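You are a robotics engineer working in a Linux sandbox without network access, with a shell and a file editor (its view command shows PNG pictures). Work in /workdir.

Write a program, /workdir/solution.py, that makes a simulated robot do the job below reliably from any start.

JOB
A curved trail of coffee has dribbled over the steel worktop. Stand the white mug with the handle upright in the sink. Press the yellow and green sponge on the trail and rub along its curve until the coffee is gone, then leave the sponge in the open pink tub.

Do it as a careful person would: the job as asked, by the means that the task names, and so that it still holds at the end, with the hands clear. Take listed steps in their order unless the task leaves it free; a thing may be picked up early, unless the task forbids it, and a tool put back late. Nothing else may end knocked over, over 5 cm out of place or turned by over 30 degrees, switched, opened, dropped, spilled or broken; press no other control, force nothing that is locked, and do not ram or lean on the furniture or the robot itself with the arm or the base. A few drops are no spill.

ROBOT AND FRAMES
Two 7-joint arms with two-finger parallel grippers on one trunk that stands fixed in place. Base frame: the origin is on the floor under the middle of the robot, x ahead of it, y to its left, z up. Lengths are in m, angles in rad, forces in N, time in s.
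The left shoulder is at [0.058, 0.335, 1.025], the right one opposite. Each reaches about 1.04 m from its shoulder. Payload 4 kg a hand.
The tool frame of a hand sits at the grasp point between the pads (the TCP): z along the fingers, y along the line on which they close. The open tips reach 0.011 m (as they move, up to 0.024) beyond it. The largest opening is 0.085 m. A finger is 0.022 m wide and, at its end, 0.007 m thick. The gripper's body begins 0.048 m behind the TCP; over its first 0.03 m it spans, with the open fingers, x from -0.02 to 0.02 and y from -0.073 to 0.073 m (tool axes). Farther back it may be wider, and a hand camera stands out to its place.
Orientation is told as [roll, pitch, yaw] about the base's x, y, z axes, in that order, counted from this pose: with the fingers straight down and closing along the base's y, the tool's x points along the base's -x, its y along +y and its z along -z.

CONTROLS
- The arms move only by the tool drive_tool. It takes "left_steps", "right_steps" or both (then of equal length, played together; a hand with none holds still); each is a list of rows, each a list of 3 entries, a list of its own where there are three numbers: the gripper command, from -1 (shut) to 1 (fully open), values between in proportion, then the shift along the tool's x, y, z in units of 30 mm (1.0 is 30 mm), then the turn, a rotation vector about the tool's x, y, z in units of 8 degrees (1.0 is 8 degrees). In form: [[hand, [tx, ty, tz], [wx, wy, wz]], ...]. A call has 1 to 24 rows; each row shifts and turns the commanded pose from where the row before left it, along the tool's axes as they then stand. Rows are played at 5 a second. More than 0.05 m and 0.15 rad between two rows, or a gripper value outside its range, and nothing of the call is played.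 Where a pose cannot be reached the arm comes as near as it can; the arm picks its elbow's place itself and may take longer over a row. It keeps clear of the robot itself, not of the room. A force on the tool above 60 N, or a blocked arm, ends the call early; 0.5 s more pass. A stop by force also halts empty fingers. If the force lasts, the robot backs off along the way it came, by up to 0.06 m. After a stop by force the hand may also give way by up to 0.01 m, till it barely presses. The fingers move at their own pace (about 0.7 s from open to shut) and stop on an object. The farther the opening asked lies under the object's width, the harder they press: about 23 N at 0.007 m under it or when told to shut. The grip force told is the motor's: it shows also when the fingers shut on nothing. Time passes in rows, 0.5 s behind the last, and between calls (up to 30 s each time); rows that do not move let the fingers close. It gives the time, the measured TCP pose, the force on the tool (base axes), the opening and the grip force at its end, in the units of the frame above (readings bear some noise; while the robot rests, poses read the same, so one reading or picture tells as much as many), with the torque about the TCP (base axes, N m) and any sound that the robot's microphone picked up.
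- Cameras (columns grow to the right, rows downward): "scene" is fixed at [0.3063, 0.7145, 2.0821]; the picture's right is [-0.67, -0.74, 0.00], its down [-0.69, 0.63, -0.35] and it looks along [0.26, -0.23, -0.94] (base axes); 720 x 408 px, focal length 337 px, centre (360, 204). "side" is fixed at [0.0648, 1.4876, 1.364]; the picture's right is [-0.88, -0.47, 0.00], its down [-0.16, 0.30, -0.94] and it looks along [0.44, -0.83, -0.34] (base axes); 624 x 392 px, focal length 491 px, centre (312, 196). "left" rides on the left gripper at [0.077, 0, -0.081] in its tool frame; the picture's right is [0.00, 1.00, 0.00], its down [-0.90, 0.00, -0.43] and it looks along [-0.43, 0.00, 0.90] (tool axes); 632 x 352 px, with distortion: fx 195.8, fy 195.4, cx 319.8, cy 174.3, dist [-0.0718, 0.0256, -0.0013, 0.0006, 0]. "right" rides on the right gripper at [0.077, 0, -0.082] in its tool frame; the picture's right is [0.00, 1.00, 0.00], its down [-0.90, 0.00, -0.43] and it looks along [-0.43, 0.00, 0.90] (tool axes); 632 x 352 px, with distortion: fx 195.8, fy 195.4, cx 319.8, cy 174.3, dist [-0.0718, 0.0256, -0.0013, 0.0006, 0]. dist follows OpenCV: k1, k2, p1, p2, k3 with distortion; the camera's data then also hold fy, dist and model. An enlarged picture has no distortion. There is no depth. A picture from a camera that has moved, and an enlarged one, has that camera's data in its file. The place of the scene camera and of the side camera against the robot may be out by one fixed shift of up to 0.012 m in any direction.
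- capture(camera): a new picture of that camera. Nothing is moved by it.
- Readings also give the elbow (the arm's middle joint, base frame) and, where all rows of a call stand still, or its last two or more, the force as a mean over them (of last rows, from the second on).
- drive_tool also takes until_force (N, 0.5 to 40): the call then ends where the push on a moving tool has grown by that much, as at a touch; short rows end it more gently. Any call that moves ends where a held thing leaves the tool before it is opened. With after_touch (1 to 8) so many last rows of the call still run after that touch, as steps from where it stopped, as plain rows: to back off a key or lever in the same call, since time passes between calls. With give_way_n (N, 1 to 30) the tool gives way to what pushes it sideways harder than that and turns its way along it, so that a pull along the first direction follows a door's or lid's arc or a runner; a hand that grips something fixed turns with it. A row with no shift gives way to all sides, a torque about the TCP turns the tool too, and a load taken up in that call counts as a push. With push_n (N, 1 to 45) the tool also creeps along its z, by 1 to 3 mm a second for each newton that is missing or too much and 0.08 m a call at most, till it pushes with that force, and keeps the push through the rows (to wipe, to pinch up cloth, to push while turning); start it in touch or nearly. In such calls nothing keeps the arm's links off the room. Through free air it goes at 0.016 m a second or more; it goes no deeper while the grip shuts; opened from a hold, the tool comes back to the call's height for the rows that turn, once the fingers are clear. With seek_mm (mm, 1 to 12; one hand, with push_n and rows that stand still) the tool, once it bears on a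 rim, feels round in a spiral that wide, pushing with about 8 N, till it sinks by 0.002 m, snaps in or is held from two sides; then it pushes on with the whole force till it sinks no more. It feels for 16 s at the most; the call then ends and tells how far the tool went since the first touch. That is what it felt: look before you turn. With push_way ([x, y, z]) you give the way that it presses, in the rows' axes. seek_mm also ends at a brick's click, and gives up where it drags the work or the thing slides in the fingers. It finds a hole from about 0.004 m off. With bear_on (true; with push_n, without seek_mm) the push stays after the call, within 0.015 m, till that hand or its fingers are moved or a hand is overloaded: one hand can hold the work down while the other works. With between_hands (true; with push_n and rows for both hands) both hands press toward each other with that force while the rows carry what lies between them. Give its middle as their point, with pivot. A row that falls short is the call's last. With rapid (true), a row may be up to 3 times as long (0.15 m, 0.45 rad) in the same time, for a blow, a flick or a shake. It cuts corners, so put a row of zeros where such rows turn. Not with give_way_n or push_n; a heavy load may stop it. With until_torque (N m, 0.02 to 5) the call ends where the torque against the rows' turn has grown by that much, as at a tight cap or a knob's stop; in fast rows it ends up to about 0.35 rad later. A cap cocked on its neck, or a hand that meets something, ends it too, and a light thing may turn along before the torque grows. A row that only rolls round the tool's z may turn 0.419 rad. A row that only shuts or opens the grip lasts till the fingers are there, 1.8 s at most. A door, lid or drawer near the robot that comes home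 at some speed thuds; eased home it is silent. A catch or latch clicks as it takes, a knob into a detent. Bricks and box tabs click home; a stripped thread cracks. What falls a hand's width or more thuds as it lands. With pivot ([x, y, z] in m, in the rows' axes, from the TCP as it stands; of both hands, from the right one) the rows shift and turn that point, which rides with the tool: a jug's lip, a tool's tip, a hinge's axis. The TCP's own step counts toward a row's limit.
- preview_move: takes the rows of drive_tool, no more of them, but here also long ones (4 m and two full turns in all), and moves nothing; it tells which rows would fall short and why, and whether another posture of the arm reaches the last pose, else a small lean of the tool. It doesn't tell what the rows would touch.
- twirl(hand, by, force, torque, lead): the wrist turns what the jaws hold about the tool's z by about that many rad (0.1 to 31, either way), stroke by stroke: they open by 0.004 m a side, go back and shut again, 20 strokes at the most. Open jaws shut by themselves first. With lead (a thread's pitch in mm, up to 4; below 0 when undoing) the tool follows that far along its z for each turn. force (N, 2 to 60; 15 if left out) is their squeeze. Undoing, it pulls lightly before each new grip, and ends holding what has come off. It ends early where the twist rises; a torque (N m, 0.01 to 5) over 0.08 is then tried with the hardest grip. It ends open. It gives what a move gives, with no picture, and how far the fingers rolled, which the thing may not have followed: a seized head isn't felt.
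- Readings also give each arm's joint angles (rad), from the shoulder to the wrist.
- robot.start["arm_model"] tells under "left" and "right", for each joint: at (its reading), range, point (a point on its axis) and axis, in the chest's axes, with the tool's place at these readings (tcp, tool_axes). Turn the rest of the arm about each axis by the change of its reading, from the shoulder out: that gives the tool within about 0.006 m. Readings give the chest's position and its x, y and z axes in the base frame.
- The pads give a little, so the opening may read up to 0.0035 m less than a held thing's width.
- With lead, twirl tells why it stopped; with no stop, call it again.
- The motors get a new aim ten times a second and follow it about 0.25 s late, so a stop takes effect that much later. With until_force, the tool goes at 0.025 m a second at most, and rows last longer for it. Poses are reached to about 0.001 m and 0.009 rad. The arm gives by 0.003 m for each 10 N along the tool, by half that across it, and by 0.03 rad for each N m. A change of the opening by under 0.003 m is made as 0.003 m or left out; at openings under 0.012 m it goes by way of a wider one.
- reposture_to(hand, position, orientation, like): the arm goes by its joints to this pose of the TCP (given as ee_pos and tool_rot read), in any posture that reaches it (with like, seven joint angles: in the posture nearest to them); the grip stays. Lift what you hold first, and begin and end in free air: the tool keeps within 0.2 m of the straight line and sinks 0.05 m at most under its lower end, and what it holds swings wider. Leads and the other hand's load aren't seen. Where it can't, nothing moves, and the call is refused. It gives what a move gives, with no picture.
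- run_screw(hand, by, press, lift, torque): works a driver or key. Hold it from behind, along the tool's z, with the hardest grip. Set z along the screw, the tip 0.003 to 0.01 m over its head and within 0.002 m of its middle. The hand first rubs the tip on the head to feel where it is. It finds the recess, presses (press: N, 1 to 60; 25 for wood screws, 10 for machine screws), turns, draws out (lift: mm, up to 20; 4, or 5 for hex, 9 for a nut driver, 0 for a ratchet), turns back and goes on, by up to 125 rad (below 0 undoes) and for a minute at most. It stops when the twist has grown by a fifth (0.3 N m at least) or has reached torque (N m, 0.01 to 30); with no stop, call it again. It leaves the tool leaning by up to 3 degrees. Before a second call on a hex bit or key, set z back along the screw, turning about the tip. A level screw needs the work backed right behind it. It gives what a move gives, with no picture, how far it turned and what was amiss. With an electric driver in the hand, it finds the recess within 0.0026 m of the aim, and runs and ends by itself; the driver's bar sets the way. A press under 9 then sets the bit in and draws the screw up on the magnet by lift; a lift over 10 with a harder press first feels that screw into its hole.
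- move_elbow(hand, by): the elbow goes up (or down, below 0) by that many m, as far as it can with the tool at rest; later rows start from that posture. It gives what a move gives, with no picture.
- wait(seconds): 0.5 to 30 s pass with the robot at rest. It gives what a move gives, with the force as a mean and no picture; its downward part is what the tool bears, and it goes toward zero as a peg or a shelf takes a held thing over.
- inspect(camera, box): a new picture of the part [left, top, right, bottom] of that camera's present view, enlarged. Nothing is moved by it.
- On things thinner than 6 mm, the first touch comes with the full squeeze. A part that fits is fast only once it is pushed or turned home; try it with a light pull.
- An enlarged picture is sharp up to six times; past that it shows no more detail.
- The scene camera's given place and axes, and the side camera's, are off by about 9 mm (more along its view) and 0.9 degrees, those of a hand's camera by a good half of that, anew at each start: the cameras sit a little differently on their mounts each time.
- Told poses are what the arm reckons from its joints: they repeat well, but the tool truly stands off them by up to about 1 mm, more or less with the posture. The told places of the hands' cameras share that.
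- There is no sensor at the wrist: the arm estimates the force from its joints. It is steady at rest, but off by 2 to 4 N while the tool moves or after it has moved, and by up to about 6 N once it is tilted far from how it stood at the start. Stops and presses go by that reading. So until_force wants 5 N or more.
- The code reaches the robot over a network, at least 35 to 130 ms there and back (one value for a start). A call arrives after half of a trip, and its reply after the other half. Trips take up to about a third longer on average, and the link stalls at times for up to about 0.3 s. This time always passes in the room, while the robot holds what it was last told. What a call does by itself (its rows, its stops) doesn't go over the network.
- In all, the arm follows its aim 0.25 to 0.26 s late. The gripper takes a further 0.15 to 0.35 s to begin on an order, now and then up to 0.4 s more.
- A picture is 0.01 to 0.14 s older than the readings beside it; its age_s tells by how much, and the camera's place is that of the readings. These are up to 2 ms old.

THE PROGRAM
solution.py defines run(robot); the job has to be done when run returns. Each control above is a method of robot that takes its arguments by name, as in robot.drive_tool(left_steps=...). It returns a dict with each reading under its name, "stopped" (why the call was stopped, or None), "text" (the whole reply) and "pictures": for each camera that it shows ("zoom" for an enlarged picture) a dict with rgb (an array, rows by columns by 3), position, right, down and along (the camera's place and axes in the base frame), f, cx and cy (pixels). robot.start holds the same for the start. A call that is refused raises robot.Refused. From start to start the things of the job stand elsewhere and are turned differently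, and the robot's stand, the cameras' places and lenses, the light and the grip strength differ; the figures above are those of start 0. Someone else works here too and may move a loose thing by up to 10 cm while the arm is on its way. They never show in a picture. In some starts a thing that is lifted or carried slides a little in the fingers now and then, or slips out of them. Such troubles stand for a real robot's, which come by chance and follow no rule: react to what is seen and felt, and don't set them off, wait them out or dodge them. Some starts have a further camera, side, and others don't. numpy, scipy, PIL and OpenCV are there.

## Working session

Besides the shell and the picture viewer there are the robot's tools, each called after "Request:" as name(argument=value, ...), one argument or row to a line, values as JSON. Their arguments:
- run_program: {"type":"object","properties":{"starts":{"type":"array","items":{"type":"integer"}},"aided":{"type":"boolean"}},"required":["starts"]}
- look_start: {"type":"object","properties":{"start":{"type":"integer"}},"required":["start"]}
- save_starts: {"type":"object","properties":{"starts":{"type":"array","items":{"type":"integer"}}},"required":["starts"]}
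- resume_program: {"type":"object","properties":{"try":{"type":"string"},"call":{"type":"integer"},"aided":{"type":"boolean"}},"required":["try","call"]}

Start 0 reads:
time: 0.0
left_ee_pos: [0.3286, 0.4742, 1.1753]
left_tool_rot: [-0.002, 0.002, 0.0]
left_contact_force: [0.0, 0.0, 0.0]
left_torque: [0.0, 0.0, 0.0]
left_grip_width: 0.0851
left_grip_force: 0.0
left_joint angles: [-0.457, -0.017, 0.04, 1.463, 0.0, 1.698, -2.644]
left_elbow: [0.0519, 0.3321, 1.446]
right_ee_pos: [0.4596, 0.0165, 1.1756]
right_tool_rot: [0.0, -0.002, 0.0]
right_contact_force: [0.0, 0.0, 0.0]
right_torque: [0.0, 0.0, 0.0]
right_grip_width: 0.0851
right_grip_force: 0.2
right_joint angles: [0.66, 0.597, -0.15, 0.616, 0.091, 1.932, 2.388]
right_elbow: [0.2498, -0.1899, 1.373]
chest position: [-0.0001, -0.0, 1.0247]
chest axes: [[1.0, -0.0002, 0.0], [0.0002, 1.0, 0.0], [0.0, 0.0, 1.0]]
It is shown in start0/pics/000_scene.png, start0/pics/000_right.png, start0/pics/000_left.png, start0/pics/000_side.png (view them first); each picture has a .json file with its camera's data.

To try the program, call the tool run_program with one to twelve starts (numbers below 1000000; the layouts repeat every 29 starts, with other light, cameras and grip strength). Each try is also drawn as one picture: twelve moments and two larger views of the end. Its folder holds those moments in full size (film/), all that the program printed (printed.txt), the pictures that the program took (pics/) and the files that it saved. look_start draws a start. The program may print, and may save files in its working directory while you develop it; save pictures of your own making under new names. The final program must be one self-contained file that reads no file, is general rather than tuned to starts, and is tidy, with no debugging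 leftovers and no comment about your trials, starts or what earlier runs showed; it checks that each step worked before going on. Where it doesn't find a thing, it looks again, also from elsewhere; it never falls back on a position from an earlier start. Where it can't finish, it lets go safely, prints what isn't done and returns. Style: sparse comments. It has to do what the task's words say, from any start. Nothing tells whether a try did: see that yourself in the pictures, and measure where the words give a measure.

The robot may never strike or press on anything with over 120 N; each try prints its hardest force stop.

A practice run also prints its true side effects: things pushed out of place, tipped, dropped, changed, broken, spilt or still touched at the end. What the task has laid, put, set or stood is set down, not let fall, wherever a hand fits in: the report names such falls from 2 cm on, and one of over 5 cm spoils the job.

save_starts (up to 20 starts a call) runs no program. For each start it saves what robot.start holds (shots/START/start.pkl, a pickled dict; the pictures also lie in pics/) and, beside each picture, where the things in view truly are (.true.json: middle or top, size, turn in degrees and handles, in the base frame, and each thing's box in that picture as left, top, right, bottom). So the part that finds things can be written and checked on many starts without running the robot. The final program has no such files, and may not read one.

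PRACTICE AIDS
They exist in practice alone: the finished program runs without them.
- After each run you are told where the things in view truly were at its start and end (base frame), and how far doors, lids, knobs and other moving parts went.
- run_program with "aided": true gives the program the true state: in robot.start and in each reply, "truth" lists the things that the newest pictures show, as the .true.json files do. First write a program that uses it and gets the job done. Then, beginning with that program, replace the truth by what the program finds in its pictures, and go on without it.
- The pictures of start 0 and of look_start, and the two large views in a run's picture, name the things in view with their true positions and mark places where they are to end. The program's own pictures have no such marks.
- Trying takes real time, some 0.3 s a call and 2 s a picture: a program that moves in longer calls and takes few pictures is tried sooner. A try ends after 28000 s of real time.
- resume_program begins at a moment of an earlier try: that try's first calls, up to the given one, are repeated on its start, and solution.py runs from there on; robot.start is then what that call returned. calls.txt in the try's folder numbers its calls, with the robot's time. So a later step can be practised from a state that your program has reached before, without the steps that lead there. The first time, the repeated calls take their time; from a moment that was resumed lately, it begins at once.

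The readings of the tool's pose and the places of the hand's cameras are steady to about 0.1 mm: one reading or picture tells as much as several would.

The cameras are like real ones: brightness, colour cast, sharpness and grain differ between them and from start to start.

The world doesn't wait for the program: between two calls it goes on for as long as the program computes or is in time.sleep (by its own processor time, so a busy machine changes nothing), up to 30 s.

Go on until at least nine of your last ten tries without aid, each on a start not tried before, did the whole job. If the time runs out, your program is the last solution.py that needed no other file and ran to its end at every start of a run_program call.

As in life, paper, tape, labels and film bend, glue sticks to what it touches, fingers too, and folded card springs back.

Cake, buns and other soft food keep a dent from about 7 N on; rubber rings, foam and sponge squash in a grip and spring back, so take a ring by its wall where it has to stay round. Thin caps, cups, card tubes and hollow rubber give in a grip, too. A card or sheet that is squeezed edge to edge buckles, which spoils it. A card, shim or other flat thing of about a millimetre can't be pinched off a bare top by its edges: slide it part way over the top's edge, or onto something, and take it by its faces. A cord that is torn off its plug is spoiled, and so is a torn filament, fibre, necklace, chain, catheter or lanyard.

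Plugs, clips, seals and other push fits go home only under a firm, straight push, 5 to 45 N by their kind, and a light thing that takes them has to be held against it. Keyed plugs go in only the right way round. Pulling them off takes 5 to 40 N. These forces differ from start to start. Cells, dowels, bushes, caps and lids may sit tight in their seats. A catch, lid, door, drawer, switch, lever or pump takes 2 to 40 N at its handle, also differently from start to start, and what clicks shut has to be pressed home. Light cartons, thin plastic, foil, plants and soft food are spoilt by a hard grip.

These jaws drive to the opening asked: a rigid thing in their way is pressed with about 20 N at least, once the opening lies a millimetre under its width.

```bash
cd /workdir; ls -laR . | head -50; cat start0/pics/*.json; nproc; python -V
```

```text
.:
total 16
drwxr-xr-x  4 agent agent 4096 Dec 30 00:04 .
drwxr-xr-x 22 root  root  4096 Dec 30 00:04 ..
drwxr-xr-x  2 agent agent 4096 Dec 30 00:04 pics
drwxr-xr-x  3 agent agent 4096 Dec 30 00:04 start0

./pics:
total 8
drwxr-xr-x 2 agent agent 4096 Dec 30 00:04 .
drwxr-xr-x 4 agent agent 4096 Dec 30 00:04 ..

./start0:
total 12
drwxr-xr-x 3 agent agent 4096 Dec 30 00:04 .
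drwxr-xr-x 4 agent agent 4096 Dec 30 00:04 ..
drwxr-xr-x 2 agent agent 4096 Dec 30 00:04 pics

./start0/pics:
total 1392
drwxr-xr-x 2 agent agent   4096 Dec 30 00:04 .
drwxr-xr-x 3 agent agent   4096 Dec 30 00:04 ..
-rw-r--r-- 1 agent agent    275 Jan  1  1970 000_left.json
-rw-r--r-- 1 agent agent 307019 Jan  1  1970 000_left.png
-rw-r--r-- 1 agent agent    272 Jan  1  1970 000_right.json
-rw-r--r-- 1 agent agent 286747 Jan  1  1970 000_right.png
-rw-r--r-- 1 agent agent    198 Jan  1  1970 000_scene.json
-rw-r--r-- 1 agent agent 459826 Jan  1  1970 000_scene.png
-rw-r--r-- 1 agent agent    197 Jan  1  1970 000_side.json
-rw-r--r-- 1 agent agent 336219 Jan  1  1970 000_side.png
{"position": [0.2507, 0.4741, 1.2564], "right": [-0.0005, 1.0, -0.001], "down": [0.9032, 0.0009, 0.4294], "along": [0.4294, -0.0008, -0.9032], "f": 195.8, "cx": 319.8, "cy": 174.3, "fy": 195.4, "dist": [-0.0718, 0.0256, -0.0013, 0.0006, 0], "model": "radial", "age_s": 0.026}{"position": [0.383, 0.0158, 1.2566], "right": [-0.0003, 1.0, 0.001], "down": [0.9021, -0.0002, 0.4314], "along": [0.4314, 0.001, -0.9021], "f": 195.8, "cx": 319.8, "cy": 174.3, "fy": 195.4, "dist": [-0.0718, 0.0256, -0.0013, 0.0006, 0], "model": "radial", "age_s": 0.019}{"position": [0.3063, 0.7145, 2.0821], "right": [-0.6713, -0.7411, 0.0], "down": [-0.6944, 0.629, -0.3495], "along": [0.2591, -0.2347, -0.9369], "f": 337.3, "cx": 360.0, "cy": 204.0, "age_s": 0.081}{"position": [0.0648, 1.4876, 1.364], "right": [-0.8831, -0.4693, 0.0], "down": [-0.1583, 0.2979, -0.9414], "along": [0.4418, -0.8313, -0.3373], "f": 490.9, "cx": 312.0, "cy": 196.0, "age_s": 0.08}2
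Python 3.13.15
```

View /workdir/start0/pics/000_scene.png

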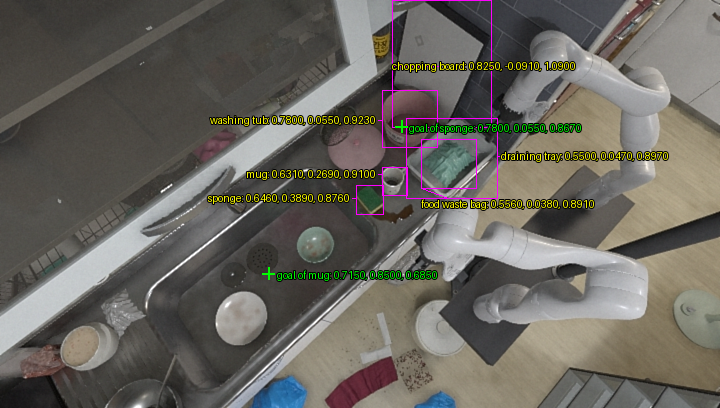

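View /workdir/start0/pics/000_right.png

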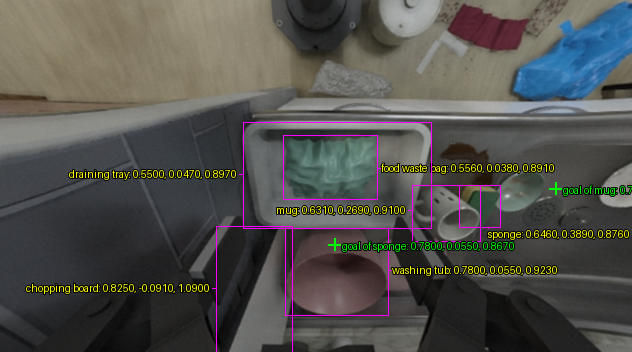

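View /workdir/start0/pics/000_left.png

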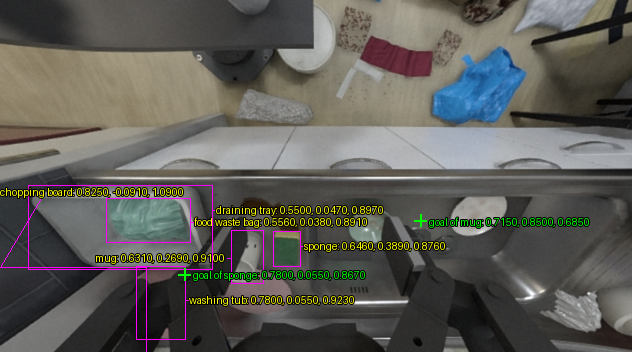

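View /workdir/start0/pics/000_side.png

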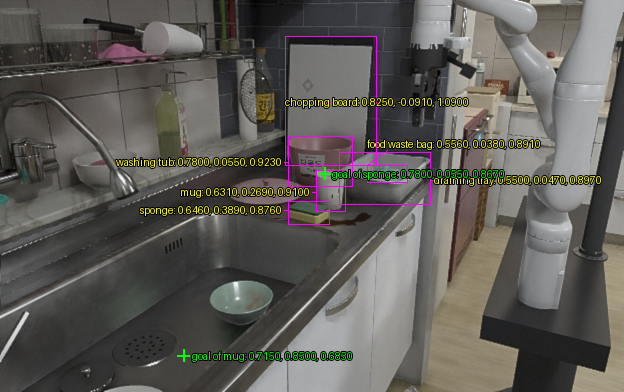

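Request:
save_starts(
  starts=[0,1,2,3,4,5,6,7,8,9,10,11,12,13,14],
)

```text
shots/0: start.pkl, pics/000_scene.true.json, pics/000_right.true.json, pics/000_left.true.json, pics/000_side.true.json
shots/1: start.pkl, pics/000_scene.true.json, pics/000_right.true.json, pics/000_left.true.json, pics/000_side.true.json
shots/2: start.pkl, pics/000_scene.true.json, pics/000_right.true.json, pics/000_left.true.json, pics/000_side.true.json
shots/3: start.pkl, pics/000_scene.true.json, pics/000_right.true.json, pics/000_left.true.json, pics/000_side.true.json
shots/4: start.pkl, pics/000_scene.true.json, pics/000_right.true.json, pics/000_left.true.json, pics/000_side.true.json
shots/5: start.pkl, pics/000_scene.true.json, pics/000_right.true.json, pics/000_left.true.json, pics/000_side.true.json
shots/6: start.pkl, pics/000_scene.true.json, pics/000_right.true.json, pics/000_left.true.json, pics/000_side.true.json
shots/7: start.pkl, pics/000_scene.true.json, pics/000_right.true.json, pics/000_left.true.json, pics/000_side.true.json
shots/8: start.pkl, pics/000_scene.true.json, pics/000_right.true.json, pics/000_left.true.json, pics/000_side.true.json
shots/9: start.pkl, pics/000_scene.true.json, pics/000_right.true.json, pics/000_left.true.json, pics/000_side.true.json
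shots/10: start.pkl, pics/000_scene.true.json, pics/000_right.true.json, pics/000_left.true.json, pics/000_side.true.json
shots/11: start.pkl, pics/000_scene.true.json, pics/000_right.true.json, pics/000_left.true.json, pics/000_side.true.json
shots/12: start.pkl, pics/000_scene.true.json, pics/000_right.true.json, pics/000_left.true.json, pics/000_side.true.json
shots/13: start.pkl, pics/000_scene.true.json, pics/000_right.true.json, pics/000_left.true.json, pics/000_side.true.json
shots/14: start.pkl, pics/000_scene.true.json, pics/000_right.true.json, pics/000_left.true.json, pics/000_side.true.json
```

```bash
cd /workdir; ls shots/0/pics shots/1/pics; cat shots/0/pics/000_scene.true.json; echo; python -c "
import pickle,numpy as np
np.set_printoptions(precision=4,suppress=True)
s=pickle.load(open('shots/0/start.pkl','rb'))
for k,v in s.items():
    if k=='pictures':
        for c,p in v.items(): print(c,{a:(b.shape if a=='rgb' else b) for a,b in p.items()})
    else: print(k,v)
for i in range(15):
    s=pickle.load(open(f'shots/{i}/start.pkl','rb'))
    print(i,s['left_ee_pos'],s['right_ee_pos'],s['left_tool_rot'],list(s['pictures']), s['pictures']['scene']['position'],s['pictures']['scene']['rgb'].shape)
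"
```

```text
shots/0/pics:
000_left.json
000_left.png
000_left.true.json
000_right.json
000_right.png
000_right.true.json
000_scene.json
000_scene.png
000_scene.true.json
000_side.json
000_side.png
000_side.true.json

shots/1/pics:
000_left.json
000_left.png
000_left.true.json
000_right.json
000_right.png
000_right.true.json
000_scene.json
000_scene.png
000_scene.true.json
000_side.json
000_side.png
000_side.true.json
{"time_s": 0.0, "things": [{"name": "mug", "centre": [0.631, 0.269, 0.91], "size": [0.119, 0.08, 0.1], "yaw": -91.0, "tilt": 0, "foot_top_z": [0.86, 0.96], "handles": [[0.63, 0.217, 0.917]], "box": [382, 167, 407, 195]}, {"name": "sink", "top": [0.715, 0.85, 0.685], "size": [0.68, 0.34], "yaw": -90.0}, {"name": "sponge", "centre": [0.646, 0.389, 0.876], "corners": [[0.693, 0.415, 0.863], [0.604, 0.423, 0.863], [0.599, 0.363, 0.863], [0.688, 0.355, 0.877]], "top_z": 0.892, "box": [356, 185, 383, 214]}, {"name": "washing tub", "centre": [0.78, 0.055, 0.923], "size": [0.216, 0.205, 0.126], "yaw": -90.0, "tilt": 0, "foot_top_z": [0.86, 0.986], "box": [382, 90, 437, 147]}, {"name": "food waste bag", "centre": [0.556, 0.038, 0.891], "corners": [[0.63, -0.04, 0.864], [0.631, 0.117, 0.864], [0.481, 0.133, 0.864], [0.486, -0.055, 0.864]], "top_z": 0.929, "own_corners": [[0.481, 0.133, 0.864], [0.486, -0.055, 0.864], [0.63, -0.04, 0.864], [0.631, 0.117, 0.864]], "lies_open": 0.63, "box": [421, 139, 476, 188]}, {"name": "draining tray", "centre": [0.55, 0.047, 0.897], "size": [0.3, 0.2, 0.075], "yaw": -90.0, "tilt": 0, "foot_top_z": [0.86, 0.935], "box": [406, 118, 497, 198]}, {"name": "chopping board", "centre": [0.825, -0.091, 1.09], "size": [0.33, 0.46, 0.012], "yaw": 180.0, "tilt": 85, "foot_top_z": [0.86, 1.319], "box": [392, 0, 491, 127]}]}
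stopped None
text time: 0.0
left_ee_pos: [0.3286, 0.4742, 1.1753]
left_tool_rot: [-0.002, 0.002, 0.0]
left_contact_force: [0.0, 0.0, 0.0]
left_torque: [0.0, 0.0, 0.0]
left_grip_width: 0.0851
left_grip_force: 0.0
left_joint angles: [-0.457, -0.017, 0.04, 1.463, 0.0, 1.698, -2.644]
left_elbow: [0.0519, 0.3321, 1.446]
right_ee_pos: [0.4596, 0.0165, 1.1756]
right_tool_rot: [0.0, -0.002, 0.0]
right_contact_force: [0.0, 0.0, 0.0]
right_torque: [0.0, 0.0, 0.0]
right_grip_width: 0.0851
right_grip_force: 0.2
right_joint angles: [0.66, 0.597, -0.15, 0.616, 0.091, 1.932, 2.388]
right_elbow: [0.2498, -0.1899, 1.373]
chest position: [-0.0001, -0.0, 1.0247]
chest axes: [[1.0, -0.0002, 0.0], [0.0002, 1.0, 0.0], [0.0, 0.0, 1.0]]
time 0.0
left_ee_pos [0.3286, 0.4742, 1.1753]
left_tool_rot [-0.002, 0.002, 0.0]
left_contact_force [0.0, 0.0, 0.0]
left_torque [0.0, 0.0, 0.0]
left_grip_width 0.0851
left_grip_force 0.0
left_joint angles [-0.457, -0.017, 0.04, 1.463, 0.0, 1.698, -2.644]
left_elbow [0.0519, 0.3321, 1.446]
right_ee_pos [0.4596, 0.0165, 1.1756]
right_tool_rot [0.0, -0.002, 0.0]
right_contact_force [0.0, 0.0, 0.0]
right_torque [0.0, 0.0, 0.0]
right_grip_width 0.0851
right_grip_force 0.2
right_joint angles [0.66, 0.597, -0.15, 0.616, 0.091, 1.932, 2.388]
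right_elbow [0.2498, -0.1899, 1.373]
chest position [-0.0001, -0.0, 1.0247]
chest axes [[1.0, -0.0002, 0.0], [0.0002, 1.0, 0.0], [0.0, 0.0, 1.0]]
scene {'position': array([0.3063, 0.7145, 2.0821]), 'right': array([-0.6713, -0.7411,  0.    ]), 'down': array([-0.6944,  0.629 , -0.3495]), 'along': array([ 0.2591, -0.2347, -0.9369]), 'f': 337.3, 'cx': 360.0, 'cy': 204.0, 'age_s': 0.081, 'rgb': (408, 720, 3)}
right {'position': array([0.383 , 0.0158, 1.2566]), 'right': array([-0.0003,  1.    ,  0.001 ]), 'down': array([ 0.9021, -0.0002,  0.4314]), 'along': array([ 0.4314,  0.001 , -0.9021]), 'f': 195.8, 'cx': 319.8, 'cy': 174.3, 'fy': 195.4, 'dist': array([-0.0718,  0.0256, -0.0013,  0.0006,  0.    ]), 'model': 'radial', 'age_s': 0.019, 'rgb': (352, 632, 3)}
left {'position': array([0.2507, 0.4741, 1.2564]), 'right': array([-0.0005,  1.    , -0.001 ]), 'down': array([0.9032, 0.0009, 0.4294]), 'along': array([ 0.4294, -0.0008, -0.9032]), 'f': 195.8, 'cx': 319.8, 'cy': 174.3, 'fy': 195.4, 'dist': array([-0.0718,  0.0256, -0.0013,  0.0006,  0.    ]), 'model': 'radial', 'age_s': 0.026, 'rgb': (352, 632, 3)}
side {'position': array([0.0648, 1.4876, 1.364 ]), 'right': array([-0.8831, -0.4693,  0.    ]), 'down': array([-0.1583,  0.2979, -0.9414]), 'along': array([ 0.4418, -0.8313, -0.3373]), 'f': 490.9, 'cx': 312.0, 'cy': 196.0, 'age_s': 0.08, 'rgb': (392, 624, 3)}
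arm_model {'left': {'at': [-0.45658, -0.01693, 0.04049, 1.46276, 0.00035, 1.69768, -2.64417], 'range': [[-3.05433, 3.05433], [-2.19911, 2.19911], [-3.05433, 3.05433], [0.03491, 2.53073], [-3.05433, 3.05433], [-2.04204, 2.04204], [-3.05433, 3.05433]], 'point': [[0.06, 0.33, -0.1284], [0.0576, 0.3348, 0.0], [0.0516, 0.339, 0.2103], [0.0515, 0.3318, 0.4207], [0.2363, 0.4248, 0.4467], [0.3288, 0.4748, 0.4599], [0.3286, 0.4744, 0.2924]], 'axis': [[0.0, 0.0, -1.0], [-0.4409, 0.8976, 0.0], [-0.0151, -0.0074, 0.9999], [-0.4769, 0.879, -0.0007], [0.8721, 0.4732, 0.1246], [-0.4769, 0.879, -0.0004], [-0.0016, -0.0013, -1.0]], 'slides': [False, False, False, False, False, False, False], 'tcp': [0.3284, 0.4743, 0.1504], 'tool_axes': [[-1.0, 0.0003, 0.0016], [0.0003, 1.0, -0.0013], [-0.0016, -0.0013, -1.0]]}, 'right': {'at': [0.66061, 0.59743, -0.15045, 0.61523, 0.09041, 1.93173, 2.38831], 'range': [[-3.05433, 3.05433], [-2.19911, 2.19911], [-3.05433, 3.05433], [0.03491, 2.53073], [-3.05433, 3.05433], [-2.04204, 2.04204], [-3.05433, 3.05433]], 'point': [[0.06, -0.33, -0.1284], [0.0633, -0.3342, 0.0], [0.1607, -0.2667, 0.1739], [0.2496, -0.1896, 0.3484], [0.3873, -0.0517, 0.4228], [0.4595, 0.0161, 0.4603], [0.4595, 0.0164, 0.2928]], 'axis': [[0.0, 0.0, 1.0], [-0.6136, 0.7896, 0.0], [-0.4442, -0.3452, -0.8268], [-0.7045, 0.7047, 0.0843], [-0.6822, -0.6396, -0.3542], [-0.6839, 0.7296, -0.0002], [-0.0009, -0.0006, 1.0]], 'slides': [False, False, False, False, False, False, False], 'tcp': [0.4596, 0.0164, 0.1508], 'tool_axes': [[-1.0, 0.0001, -0.0009], [0.0001, 1.0, 0.0006], [0.0009, 0.0006, -1.0]]}}
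0 [0.3286, 0.4742, 1.1753] [0.4596, 0.0165, 1.1756] [-0.002, 0.002, 0.0] ['scene', 'right', 'left', 'side'] [0.3063 0.7145 2.0821] (408, 720, 3)
1 [0.3631, 0.4049, 1.1757] [0.4589, 0.0291, 1.1754] [0.002, -0.001, 0.0] ['scene', 'right', 'left', 'side'] [0.3629 0.3134 2.0709] (408, 720, 3)
2 [0.3418, 0.5067, 1.1751] [0.3711, 0.0632, 1.1761] [0.003, 0.004, 0.003] ['scene', 'right', 'left', 'side'] [0.2893 0.7702 2.0674] (408, 720, 3)
3 [0.302, 0.3469, 1.2282] [0.3721, 0.057, 1.1762] [-0.007, -0.002, 0.002] ['scene', 'right', 'left', 'side'] [0.3038 0.6572 2.0779] (408, 720, 3)
4 [0.3267, 0.4353, 1.2034] [0.3762, 0.015, 1.176] [0.002, -0.005, 0.0] ['scene', 'right', 'left', 'side'] [0.2844 0.3931 2.0705] (408, 720, 3)
5 [0.3657, 0.4017, 1.1759] [0.4599, 0.0084, 1.1759] [0.0, -0.002, -0.002] ['scene', 'right', 'left', 'side'] [0.5383 0.2287 2.0712] (408, 720, 3)
6 [0.3614, 0.4054, 1.1758] [0.3727, 0.0523, 1.176] [0.0, 0.0, -0.001] ['scene', 'right', 'left', 'side'] [0.3371 0.3854 2.0692] (408, 720, 3)
7 [0.346, 0.4186, 1.222] [0.4568, 0.0521, 1.1754] [-0.002, 0.0, -0.001] ['scene', 'right', 'left', 'side'] [0.3261 0.3777 2.0658] (408, 720, 3)
8 [0.3518, 0.4142, 1.1757] [0.3763, 0.0055, 1.1754] [0.0, 0.0, -0.002] ['scene', 'right', 'left', 'side'] [0.4238 0.6264 2.1233] (408, 720, 3)
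9 [0.3131, 0.4442, 1.1755] [0.4568, 0.0507, 1.1751] [0.0, 0.0, 0.0] ['scene', 'right', 'left', 'side'] [0.4522 0.653  2.1182] (408, 720, 3)
10 [0.3161, 0.3348, 1.2323] [0.4597, 0.0094, 1.1756] [-0.002, -0.002, 0.002] ['scene', 'right', 'left', 'side'] [0.4356 0.2533 2.0685] (408, 720, 3)
11 [0.326, 0.4348, 1.1749] [0.3753, 0.0207, 1.2234] [0.0, 0.002, -0.002] ['scene', 'right', 'left', 'side'] [0.4906 0.468  2.1151] (408, 720, 3)
12 [0.3332, 0.4297, 1.1758] [0.4595, 0.005, 1.1755] [0.0, -0.001, 0.0] ['scene', 'right', 'left', 'side'] [0.3307 0.8781 2.0516] (408, 720, 3)
13 [0.2976, 0.4549, 1.222] [0.3755, 0.0223, 1.2239] [0.0, 0.0, 0.0] ['scene', 'right', 'left', 'side'] [0.4711 0.6077 2.1166] (408, 720, 3)
14 [0.3336, 0.4289, 1.1755] [0.3986, -0.418, 1.1758] [0.0, 0.0, 0.0] ['scene', 'right', 'left', 'side'] [0.3593 0.2611 2.2623] (408, 720, 3)
```

Request:
save_starts(
  starts=[15,16,17,18,19,20,21,22,23,24,25,26,27,28],
)

```text
shots/15: start.pkl, pics/000_scene.true.json, pics/000_right.true.json, pics/000_left.true.json, pics/000_side.true.json
shots/16: start.pkl, pics/000_scene.true.json, pics/000_right.true.json, pics/000_left.true.json, pics/000_side.true.json
shots/17: start.pkl, pics/000_scene.true.json, pics/000_right.true.json, pics/000_left.true.json, pics/000_side.true.json
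shots/18: start.pkl, pics/000_scene.true.json, pics/000_right.true.json, pics/000_left.true.json, pics/000_side.true.json
shots/19: start.pkl, pics/000_scene.true.json, pics/000_right.true.json, pics/000_left.true.json, pics/000_side.true.json
shots/20: start.pkl, pics/000_scene.true.json, pics/000_right.true.json, pics/000_left.true.json, pics/000_side.true.json
shots/21: start.pkl, pics/000_scene.true.json, pics/000_right.true.json, pics/000_left.true.json, pics/000_side.true.json
shots/22: start.pkl, pics/000_scene.true.json, pics/000_right.true.json, pics/000_left.true.json, pics/000_side.true.json
shots/23: start.pkl, pics/000_scene.true.json, pics/000_right.true.json, pics/000_left.true.json, pics/000_side.true.json
shots/24: start.pkl, pics/000_scene.true.json, pics/000_right.true.json, pics/000_left.true.json, pics/000_side.true.json
shots/25: start.pkl, pics/000_scene.true.json, pics/000_right.true.json, pics/000_left.true.json, pics/000_side.true.json
shots/26: start.pkl, pics/000_scene.true.json, pics/000_right.true.json, pics/000_left.true.json, pics/000_side.true.json
shots/27: start.pkl, pics/000_scene.true.json, pics/000_right.true.json, pics/000_left.true.json, pics/000_side.true.json
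shots/28: start.pkl, pics/000_scene.true.json, pics/000_right.true.json, pics/000_left.true.json, pics/000_side.true.json
```

```bash
cd /workdir; cat > mont.py <<'E'
import pickle,numpy as np,cv2,sys
def mont(ims,n):
    h=max(i.shape[0] for i in ims);w=max(i.shape[1] for i in ims)
    r=(len(ims)+n-1)//n
    o=np.zeros((r*h,n*w,3),np.uint8)
    for k,i in enumerate(ims):
        o[(k//n)*h:(k//n)*h+i.shape[0],(k%n)*w:(k%n)*w+i.shape[1]]=i
    return o
if __name__=='__main__':
    cam=sys.argv[1];a=int(sys.argv[2]);b=int(sys.argv[3])
    ims=[]
    for i in range(a,b):
        s=pickle.load(open(f'shots/{i}/start.pkl','rb'))
        if cam in s['pictures']:
            im=s['pictures'][cam]['rgb'][...,::-1].copy()
            cv2.putText(im,str(i),(5,25),0,1,(0,255,255),2); ims.append(im)
    cv2.imwrite(sys.argv[4],mont(ims,3))
E
mkdir -p v; python mont.py scene 0 9 v/a.png; python mont.py scene 9 15 v/b.png
```

```text
(no output)
```

View /workdir/v/a.png

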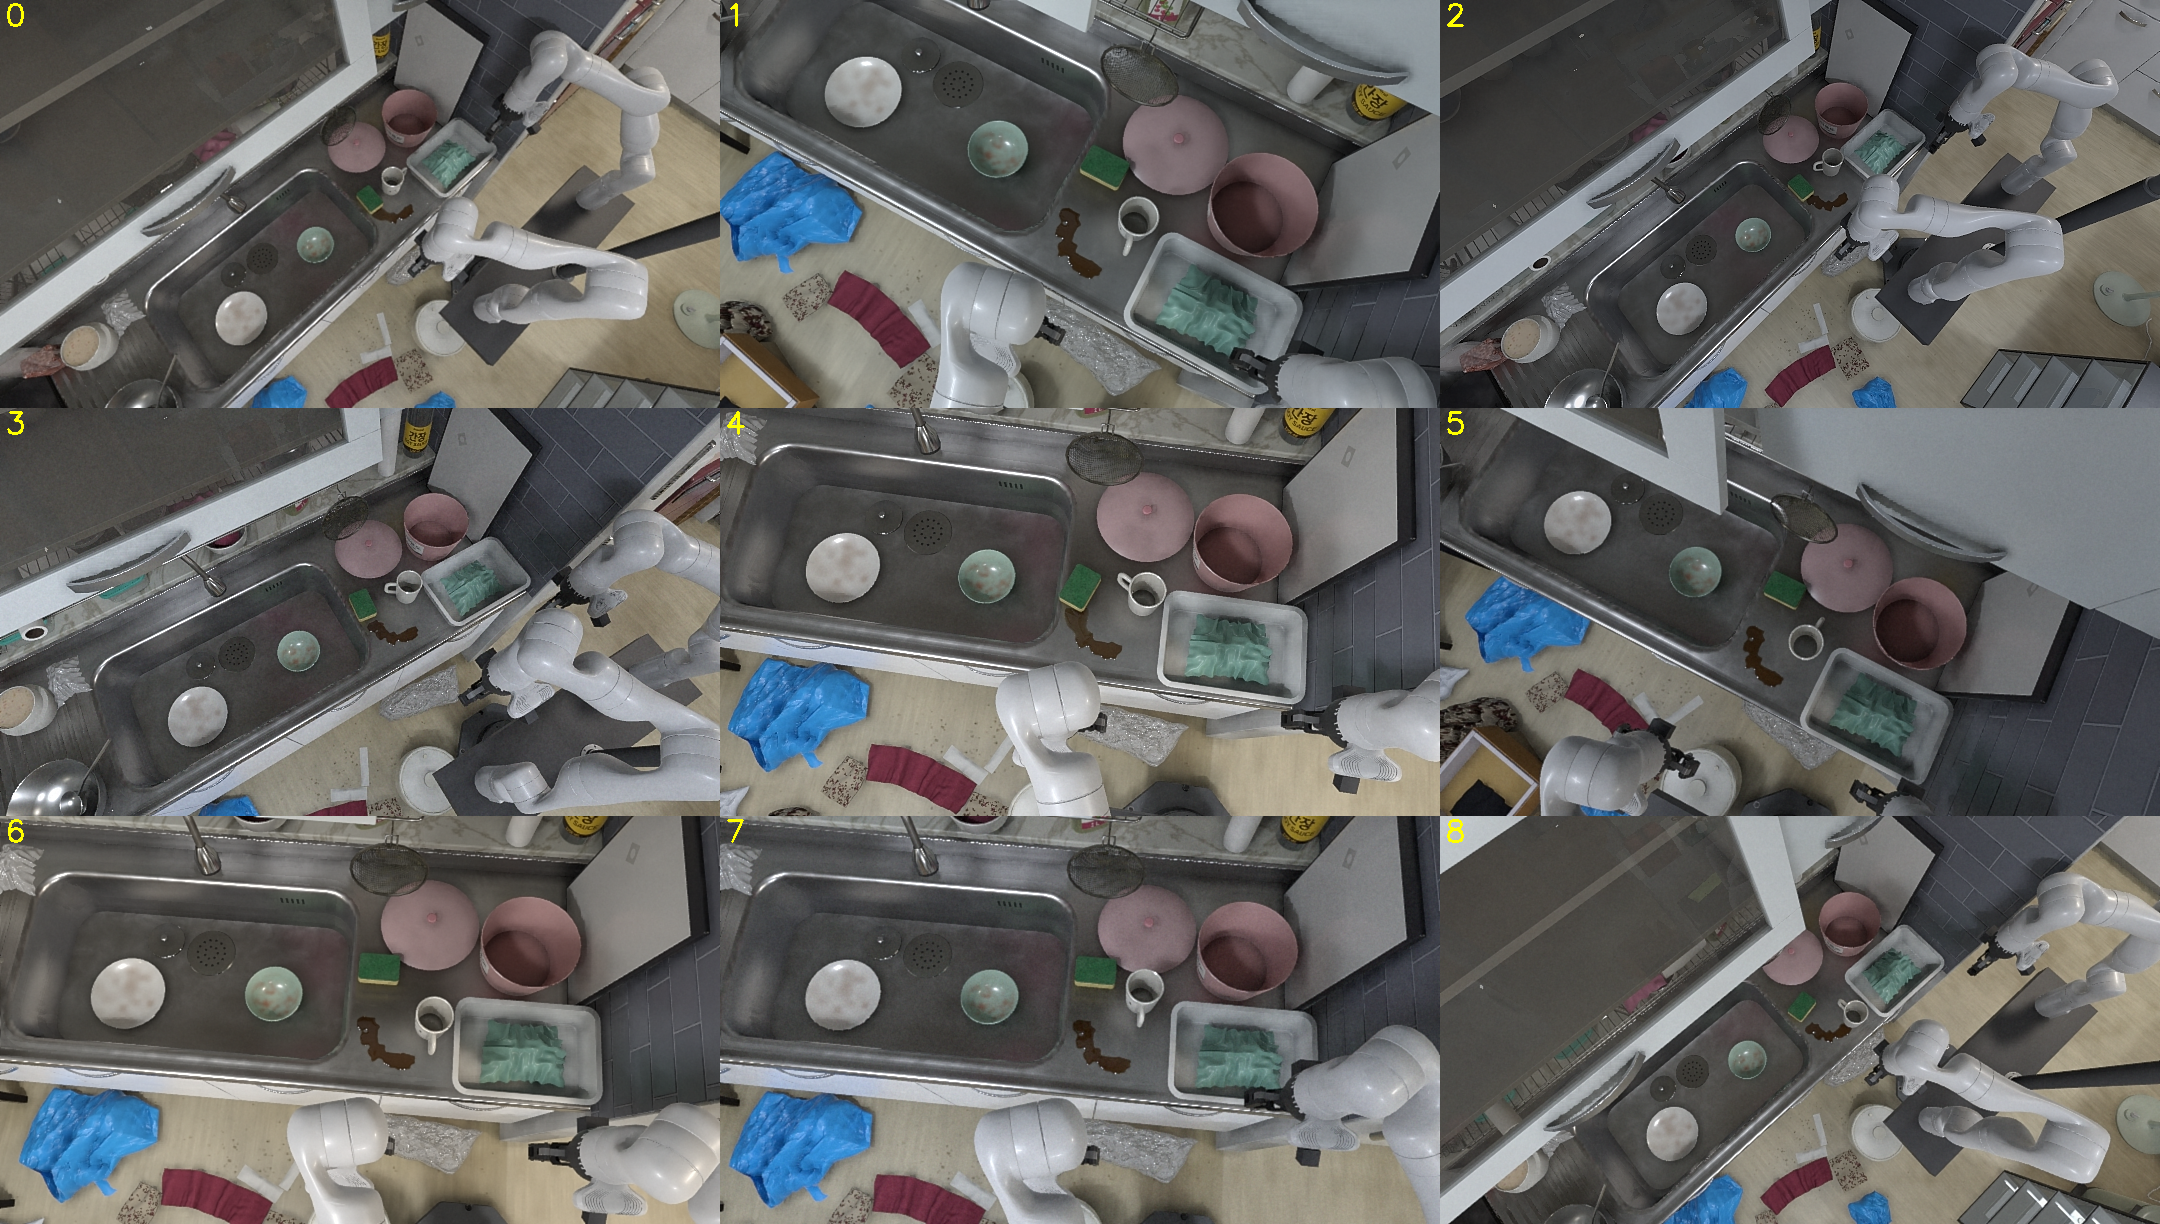

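```bash
cd /workdir; python mont.py scene 9 18 v/b.png; python mont.py scene 18 29 v/c.png; python - <<'E'
import json,pickle,glob,numpy as np
for i in range(29):
    T={}
    for f in glob.glob(f'shots/{i}/pics/*.true.json'):
        for t in json.load(open(f))['things']: T[t['name']]=t
    s=pickle.load(open(f'shots/{i}/start.pkl','rb'))
    m=T['mug'];sp=T['sponge'];c=np.array(sp['corners'])
    e=[np.linalg.norm((c[k]-c[k-1])[:2]) for k in range(4)]
    print(i,'mug',m['centre'],m['size'],m['yaw'],'sp',sp['centre'],np.round(e[:2],3),sp['top_z'],'sink',T['sink']['top'],T['sink']['yaw'],'tub',T['washing tub']['centre'],'tray',T['draining tray']['centre'], 'side' in s['pictures'],s['left_ee_pos'],s['right_ee_pos'],set(T)-{'mug','sponge','sink','washing tub','draining tray','chopping board','food waste bag'})
E
```

```text
0 mug [0.631, 0.269, 0.91] [0.119, 0.08, 0.1] -91.0 sp [0.646, 0.389, 0.876] [0.06  0.089] 0.892 sink [0.715, 0.85, 0.685] -90.0 tub [0.78, 0.055, 0.923] tray [0.55, 0.047, 0.897] True [0.3286, 0.4742, 1.1753] [0.4596, 0.0165, 1.1756] set()
1 mug [0.628, 0.311, 0.91] [0.119, 0.08, 0.1] -171.0 sp [0.73, 0.43, 0.876] [0.06 0.09] 0.892 sink [0.715, 0.9, 0.685] -90.0 tub [0.78, 0.105, 0.923] tray [0.55, 0.097, 0.897] True [0.3631, 0.4049, 1.1757] [0.4589, 0.0291, 1.1754] set()
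2 mug [0.65, 0.263, 0.91] [0.119, 0.08, 0.1] 60.0 sp [0.662, 0.399, 0.876] [0.06 0.09] 0.892 sink [0.715, 0.85, 0.685] -90.0 tub [0.78, 0.055, 0.923] tray [0.55, 0.047, 0.897] True [0.3418, 0.5067, 1.1751] [0.3711, 0.0632, 1.1761] set()
3 mug [0.7, 0.263, 0.91] [0.119, 0.08, 0.1] 60.0 sp [0.727, 0.397, 0.876] [0.059 0.09 ] 0.892 sink [0.765, 0.85, 0.685] -90.0 tub [0.83, 0.055, 0.923] tray [0.6, 0.047, 0.897] True [0.302, 0.3469, 1.2282] [0.3721, 0.057, 1.1762] set()
4 mug [0.65, 0.313, 0.91] [0.119, 0.08, 0.1] 60.0 sp [0.651, 0.447, 0.876] [0.06 0.09] 0.892 sink [0.715, 0.9, 0.685] -90.0 tub [0.78, 0.105, 0.923] tray [0.55, 0.097, 0.897] True [0.3267, 0.4353, 1.2034] [0.3762, 0.015, 1.176] set()
5 mug [0.694, 0.267, 0.91] [0.119, 0.08, 0.1] -7.0 sp [0.78, 0.38, 0.876] [0.06 0.09] 0.892 sink [0.765, 0.85, 0.685] -90.0 tub [0.83, 0.055, 0.923] tray [0.6, 0.047, 0.897] True [0.3657, 0.4017, 1.1759] [0.4599, 0.0084, 1.1759] set()
6 mug [0.635, 0.251, 0.91] [0.119, 0.08, 0.1] -178.0 sp [0.78, 0.38, 0.876] [0.06 0.09] 0.892 sink [0.765, 0.85, 0.685] -90.0 tub [0.83, 0.055, 0.923] tray [0.6, 0.047, 0.897] True [0.3614, 0.4054, 1.1758] [0.3727, 0.0523, 1.176] set()
7 mug [0.706, 0.269, 0.91] [0.119, 0.08, 0.1] 179.0 sp [0.78, 0.38, 0.876] [0.06 0.09] 0.892 sink [0.765, 0.85, 0.685] -90.0 tub [0.83, 0.055, 0.923] tray [0.6, 0.047, 0.897] True [0.346, 0.4186, 1.222] [0.4568, 0.0521, 1.1754] set()
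8 mug [0.545, 0.313, 0.91] [0.119, 0.08, 0.1] 4.0 sp [0.679, 0.422, 0.876] [0.06 0.09] 0.892 sink [0.715, 0.9, 0.685] -90.0 tub [0.78, 0.105, 0.923] tray [0.55, 0.097, 0.897] True [0.3518, 0.4142, 1.1757] [0.3763, 0.0055, 1.1754] set()
9 mug [0.639, 0.266, 0.91] [0.119, 0.08, 0.1] -178.0 sp [0.658, 0.39, 0.876] [0.06 0.09] 0.892 sink [0.715, 0.85, 0.685] -90.0 tub [0.78, 0.055, 0.923] tray [0.55, 0.047, 0.897] True [0.3131, 0.4442, 1.1755] [0.4568, 0.0507, 1.1751] set()
10 mug [0.65, 0.313, 0.91] [0.119, 0.08, 0.1] 60.0 sp [0.674, 0.444, 0.876] [0.06 0.09] 0.892 sink [0.715, 0.9, 0.685] -90.0 tub [0.78, 0.105, 0.923] tray [0.55, 0.097, 0.897] True [0.3161, 0.3348, 1.2323] [0.4597, 0.0094, 1.1756] set()
11 mug [0.716, 0.267, 0.91] [0.119, 0.08, 0.1] 3.0 sp [0.699, 0.394, 0.876] [0.089 0.059] 0.892 sink [0.765, 0.85, 0.685] -90.0 tub [0.83, 0.055, 0.923] tray [0.6, 0.047, 0.897] True [0.326, 0.4348, 1.1749] [0.3753, 0.0207, 1.2234] set()
12 mug [0.658, 0.262, 0.91] [0.119, 0.08, 0.1] 172.0 sp [0.671, 0.393, 0.876] [0.091 0.059] 0.892 sink [0.715, 0.85, 0.685] -90.0 tub [0.78, 0.055, 0.923] tray [0.55, 0.047, 0.897] True [0.3332, 0.4297, 1.1758] [0.4595, 0.005, 1.1755] set()
13 mug [0.7, 0.263, 0.91] [0.119, 0.08, 0.1] 60.0 sp [0.72, 0.399, 0.876] [0.09 0.06] 0.892 sink [0.765, 0.85, 0.685] -90.0 tub [0.83, 0.055, 0.923] tray [0.6, 0.047, 0.897] True [0.2976, 0.4549, 1.222] [0.3755, 0.0223, 1.2239] set()Traceback (most recent call last):
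  File "<stdin>", line 9, in <module>
KeyError: 'draining tray'
```

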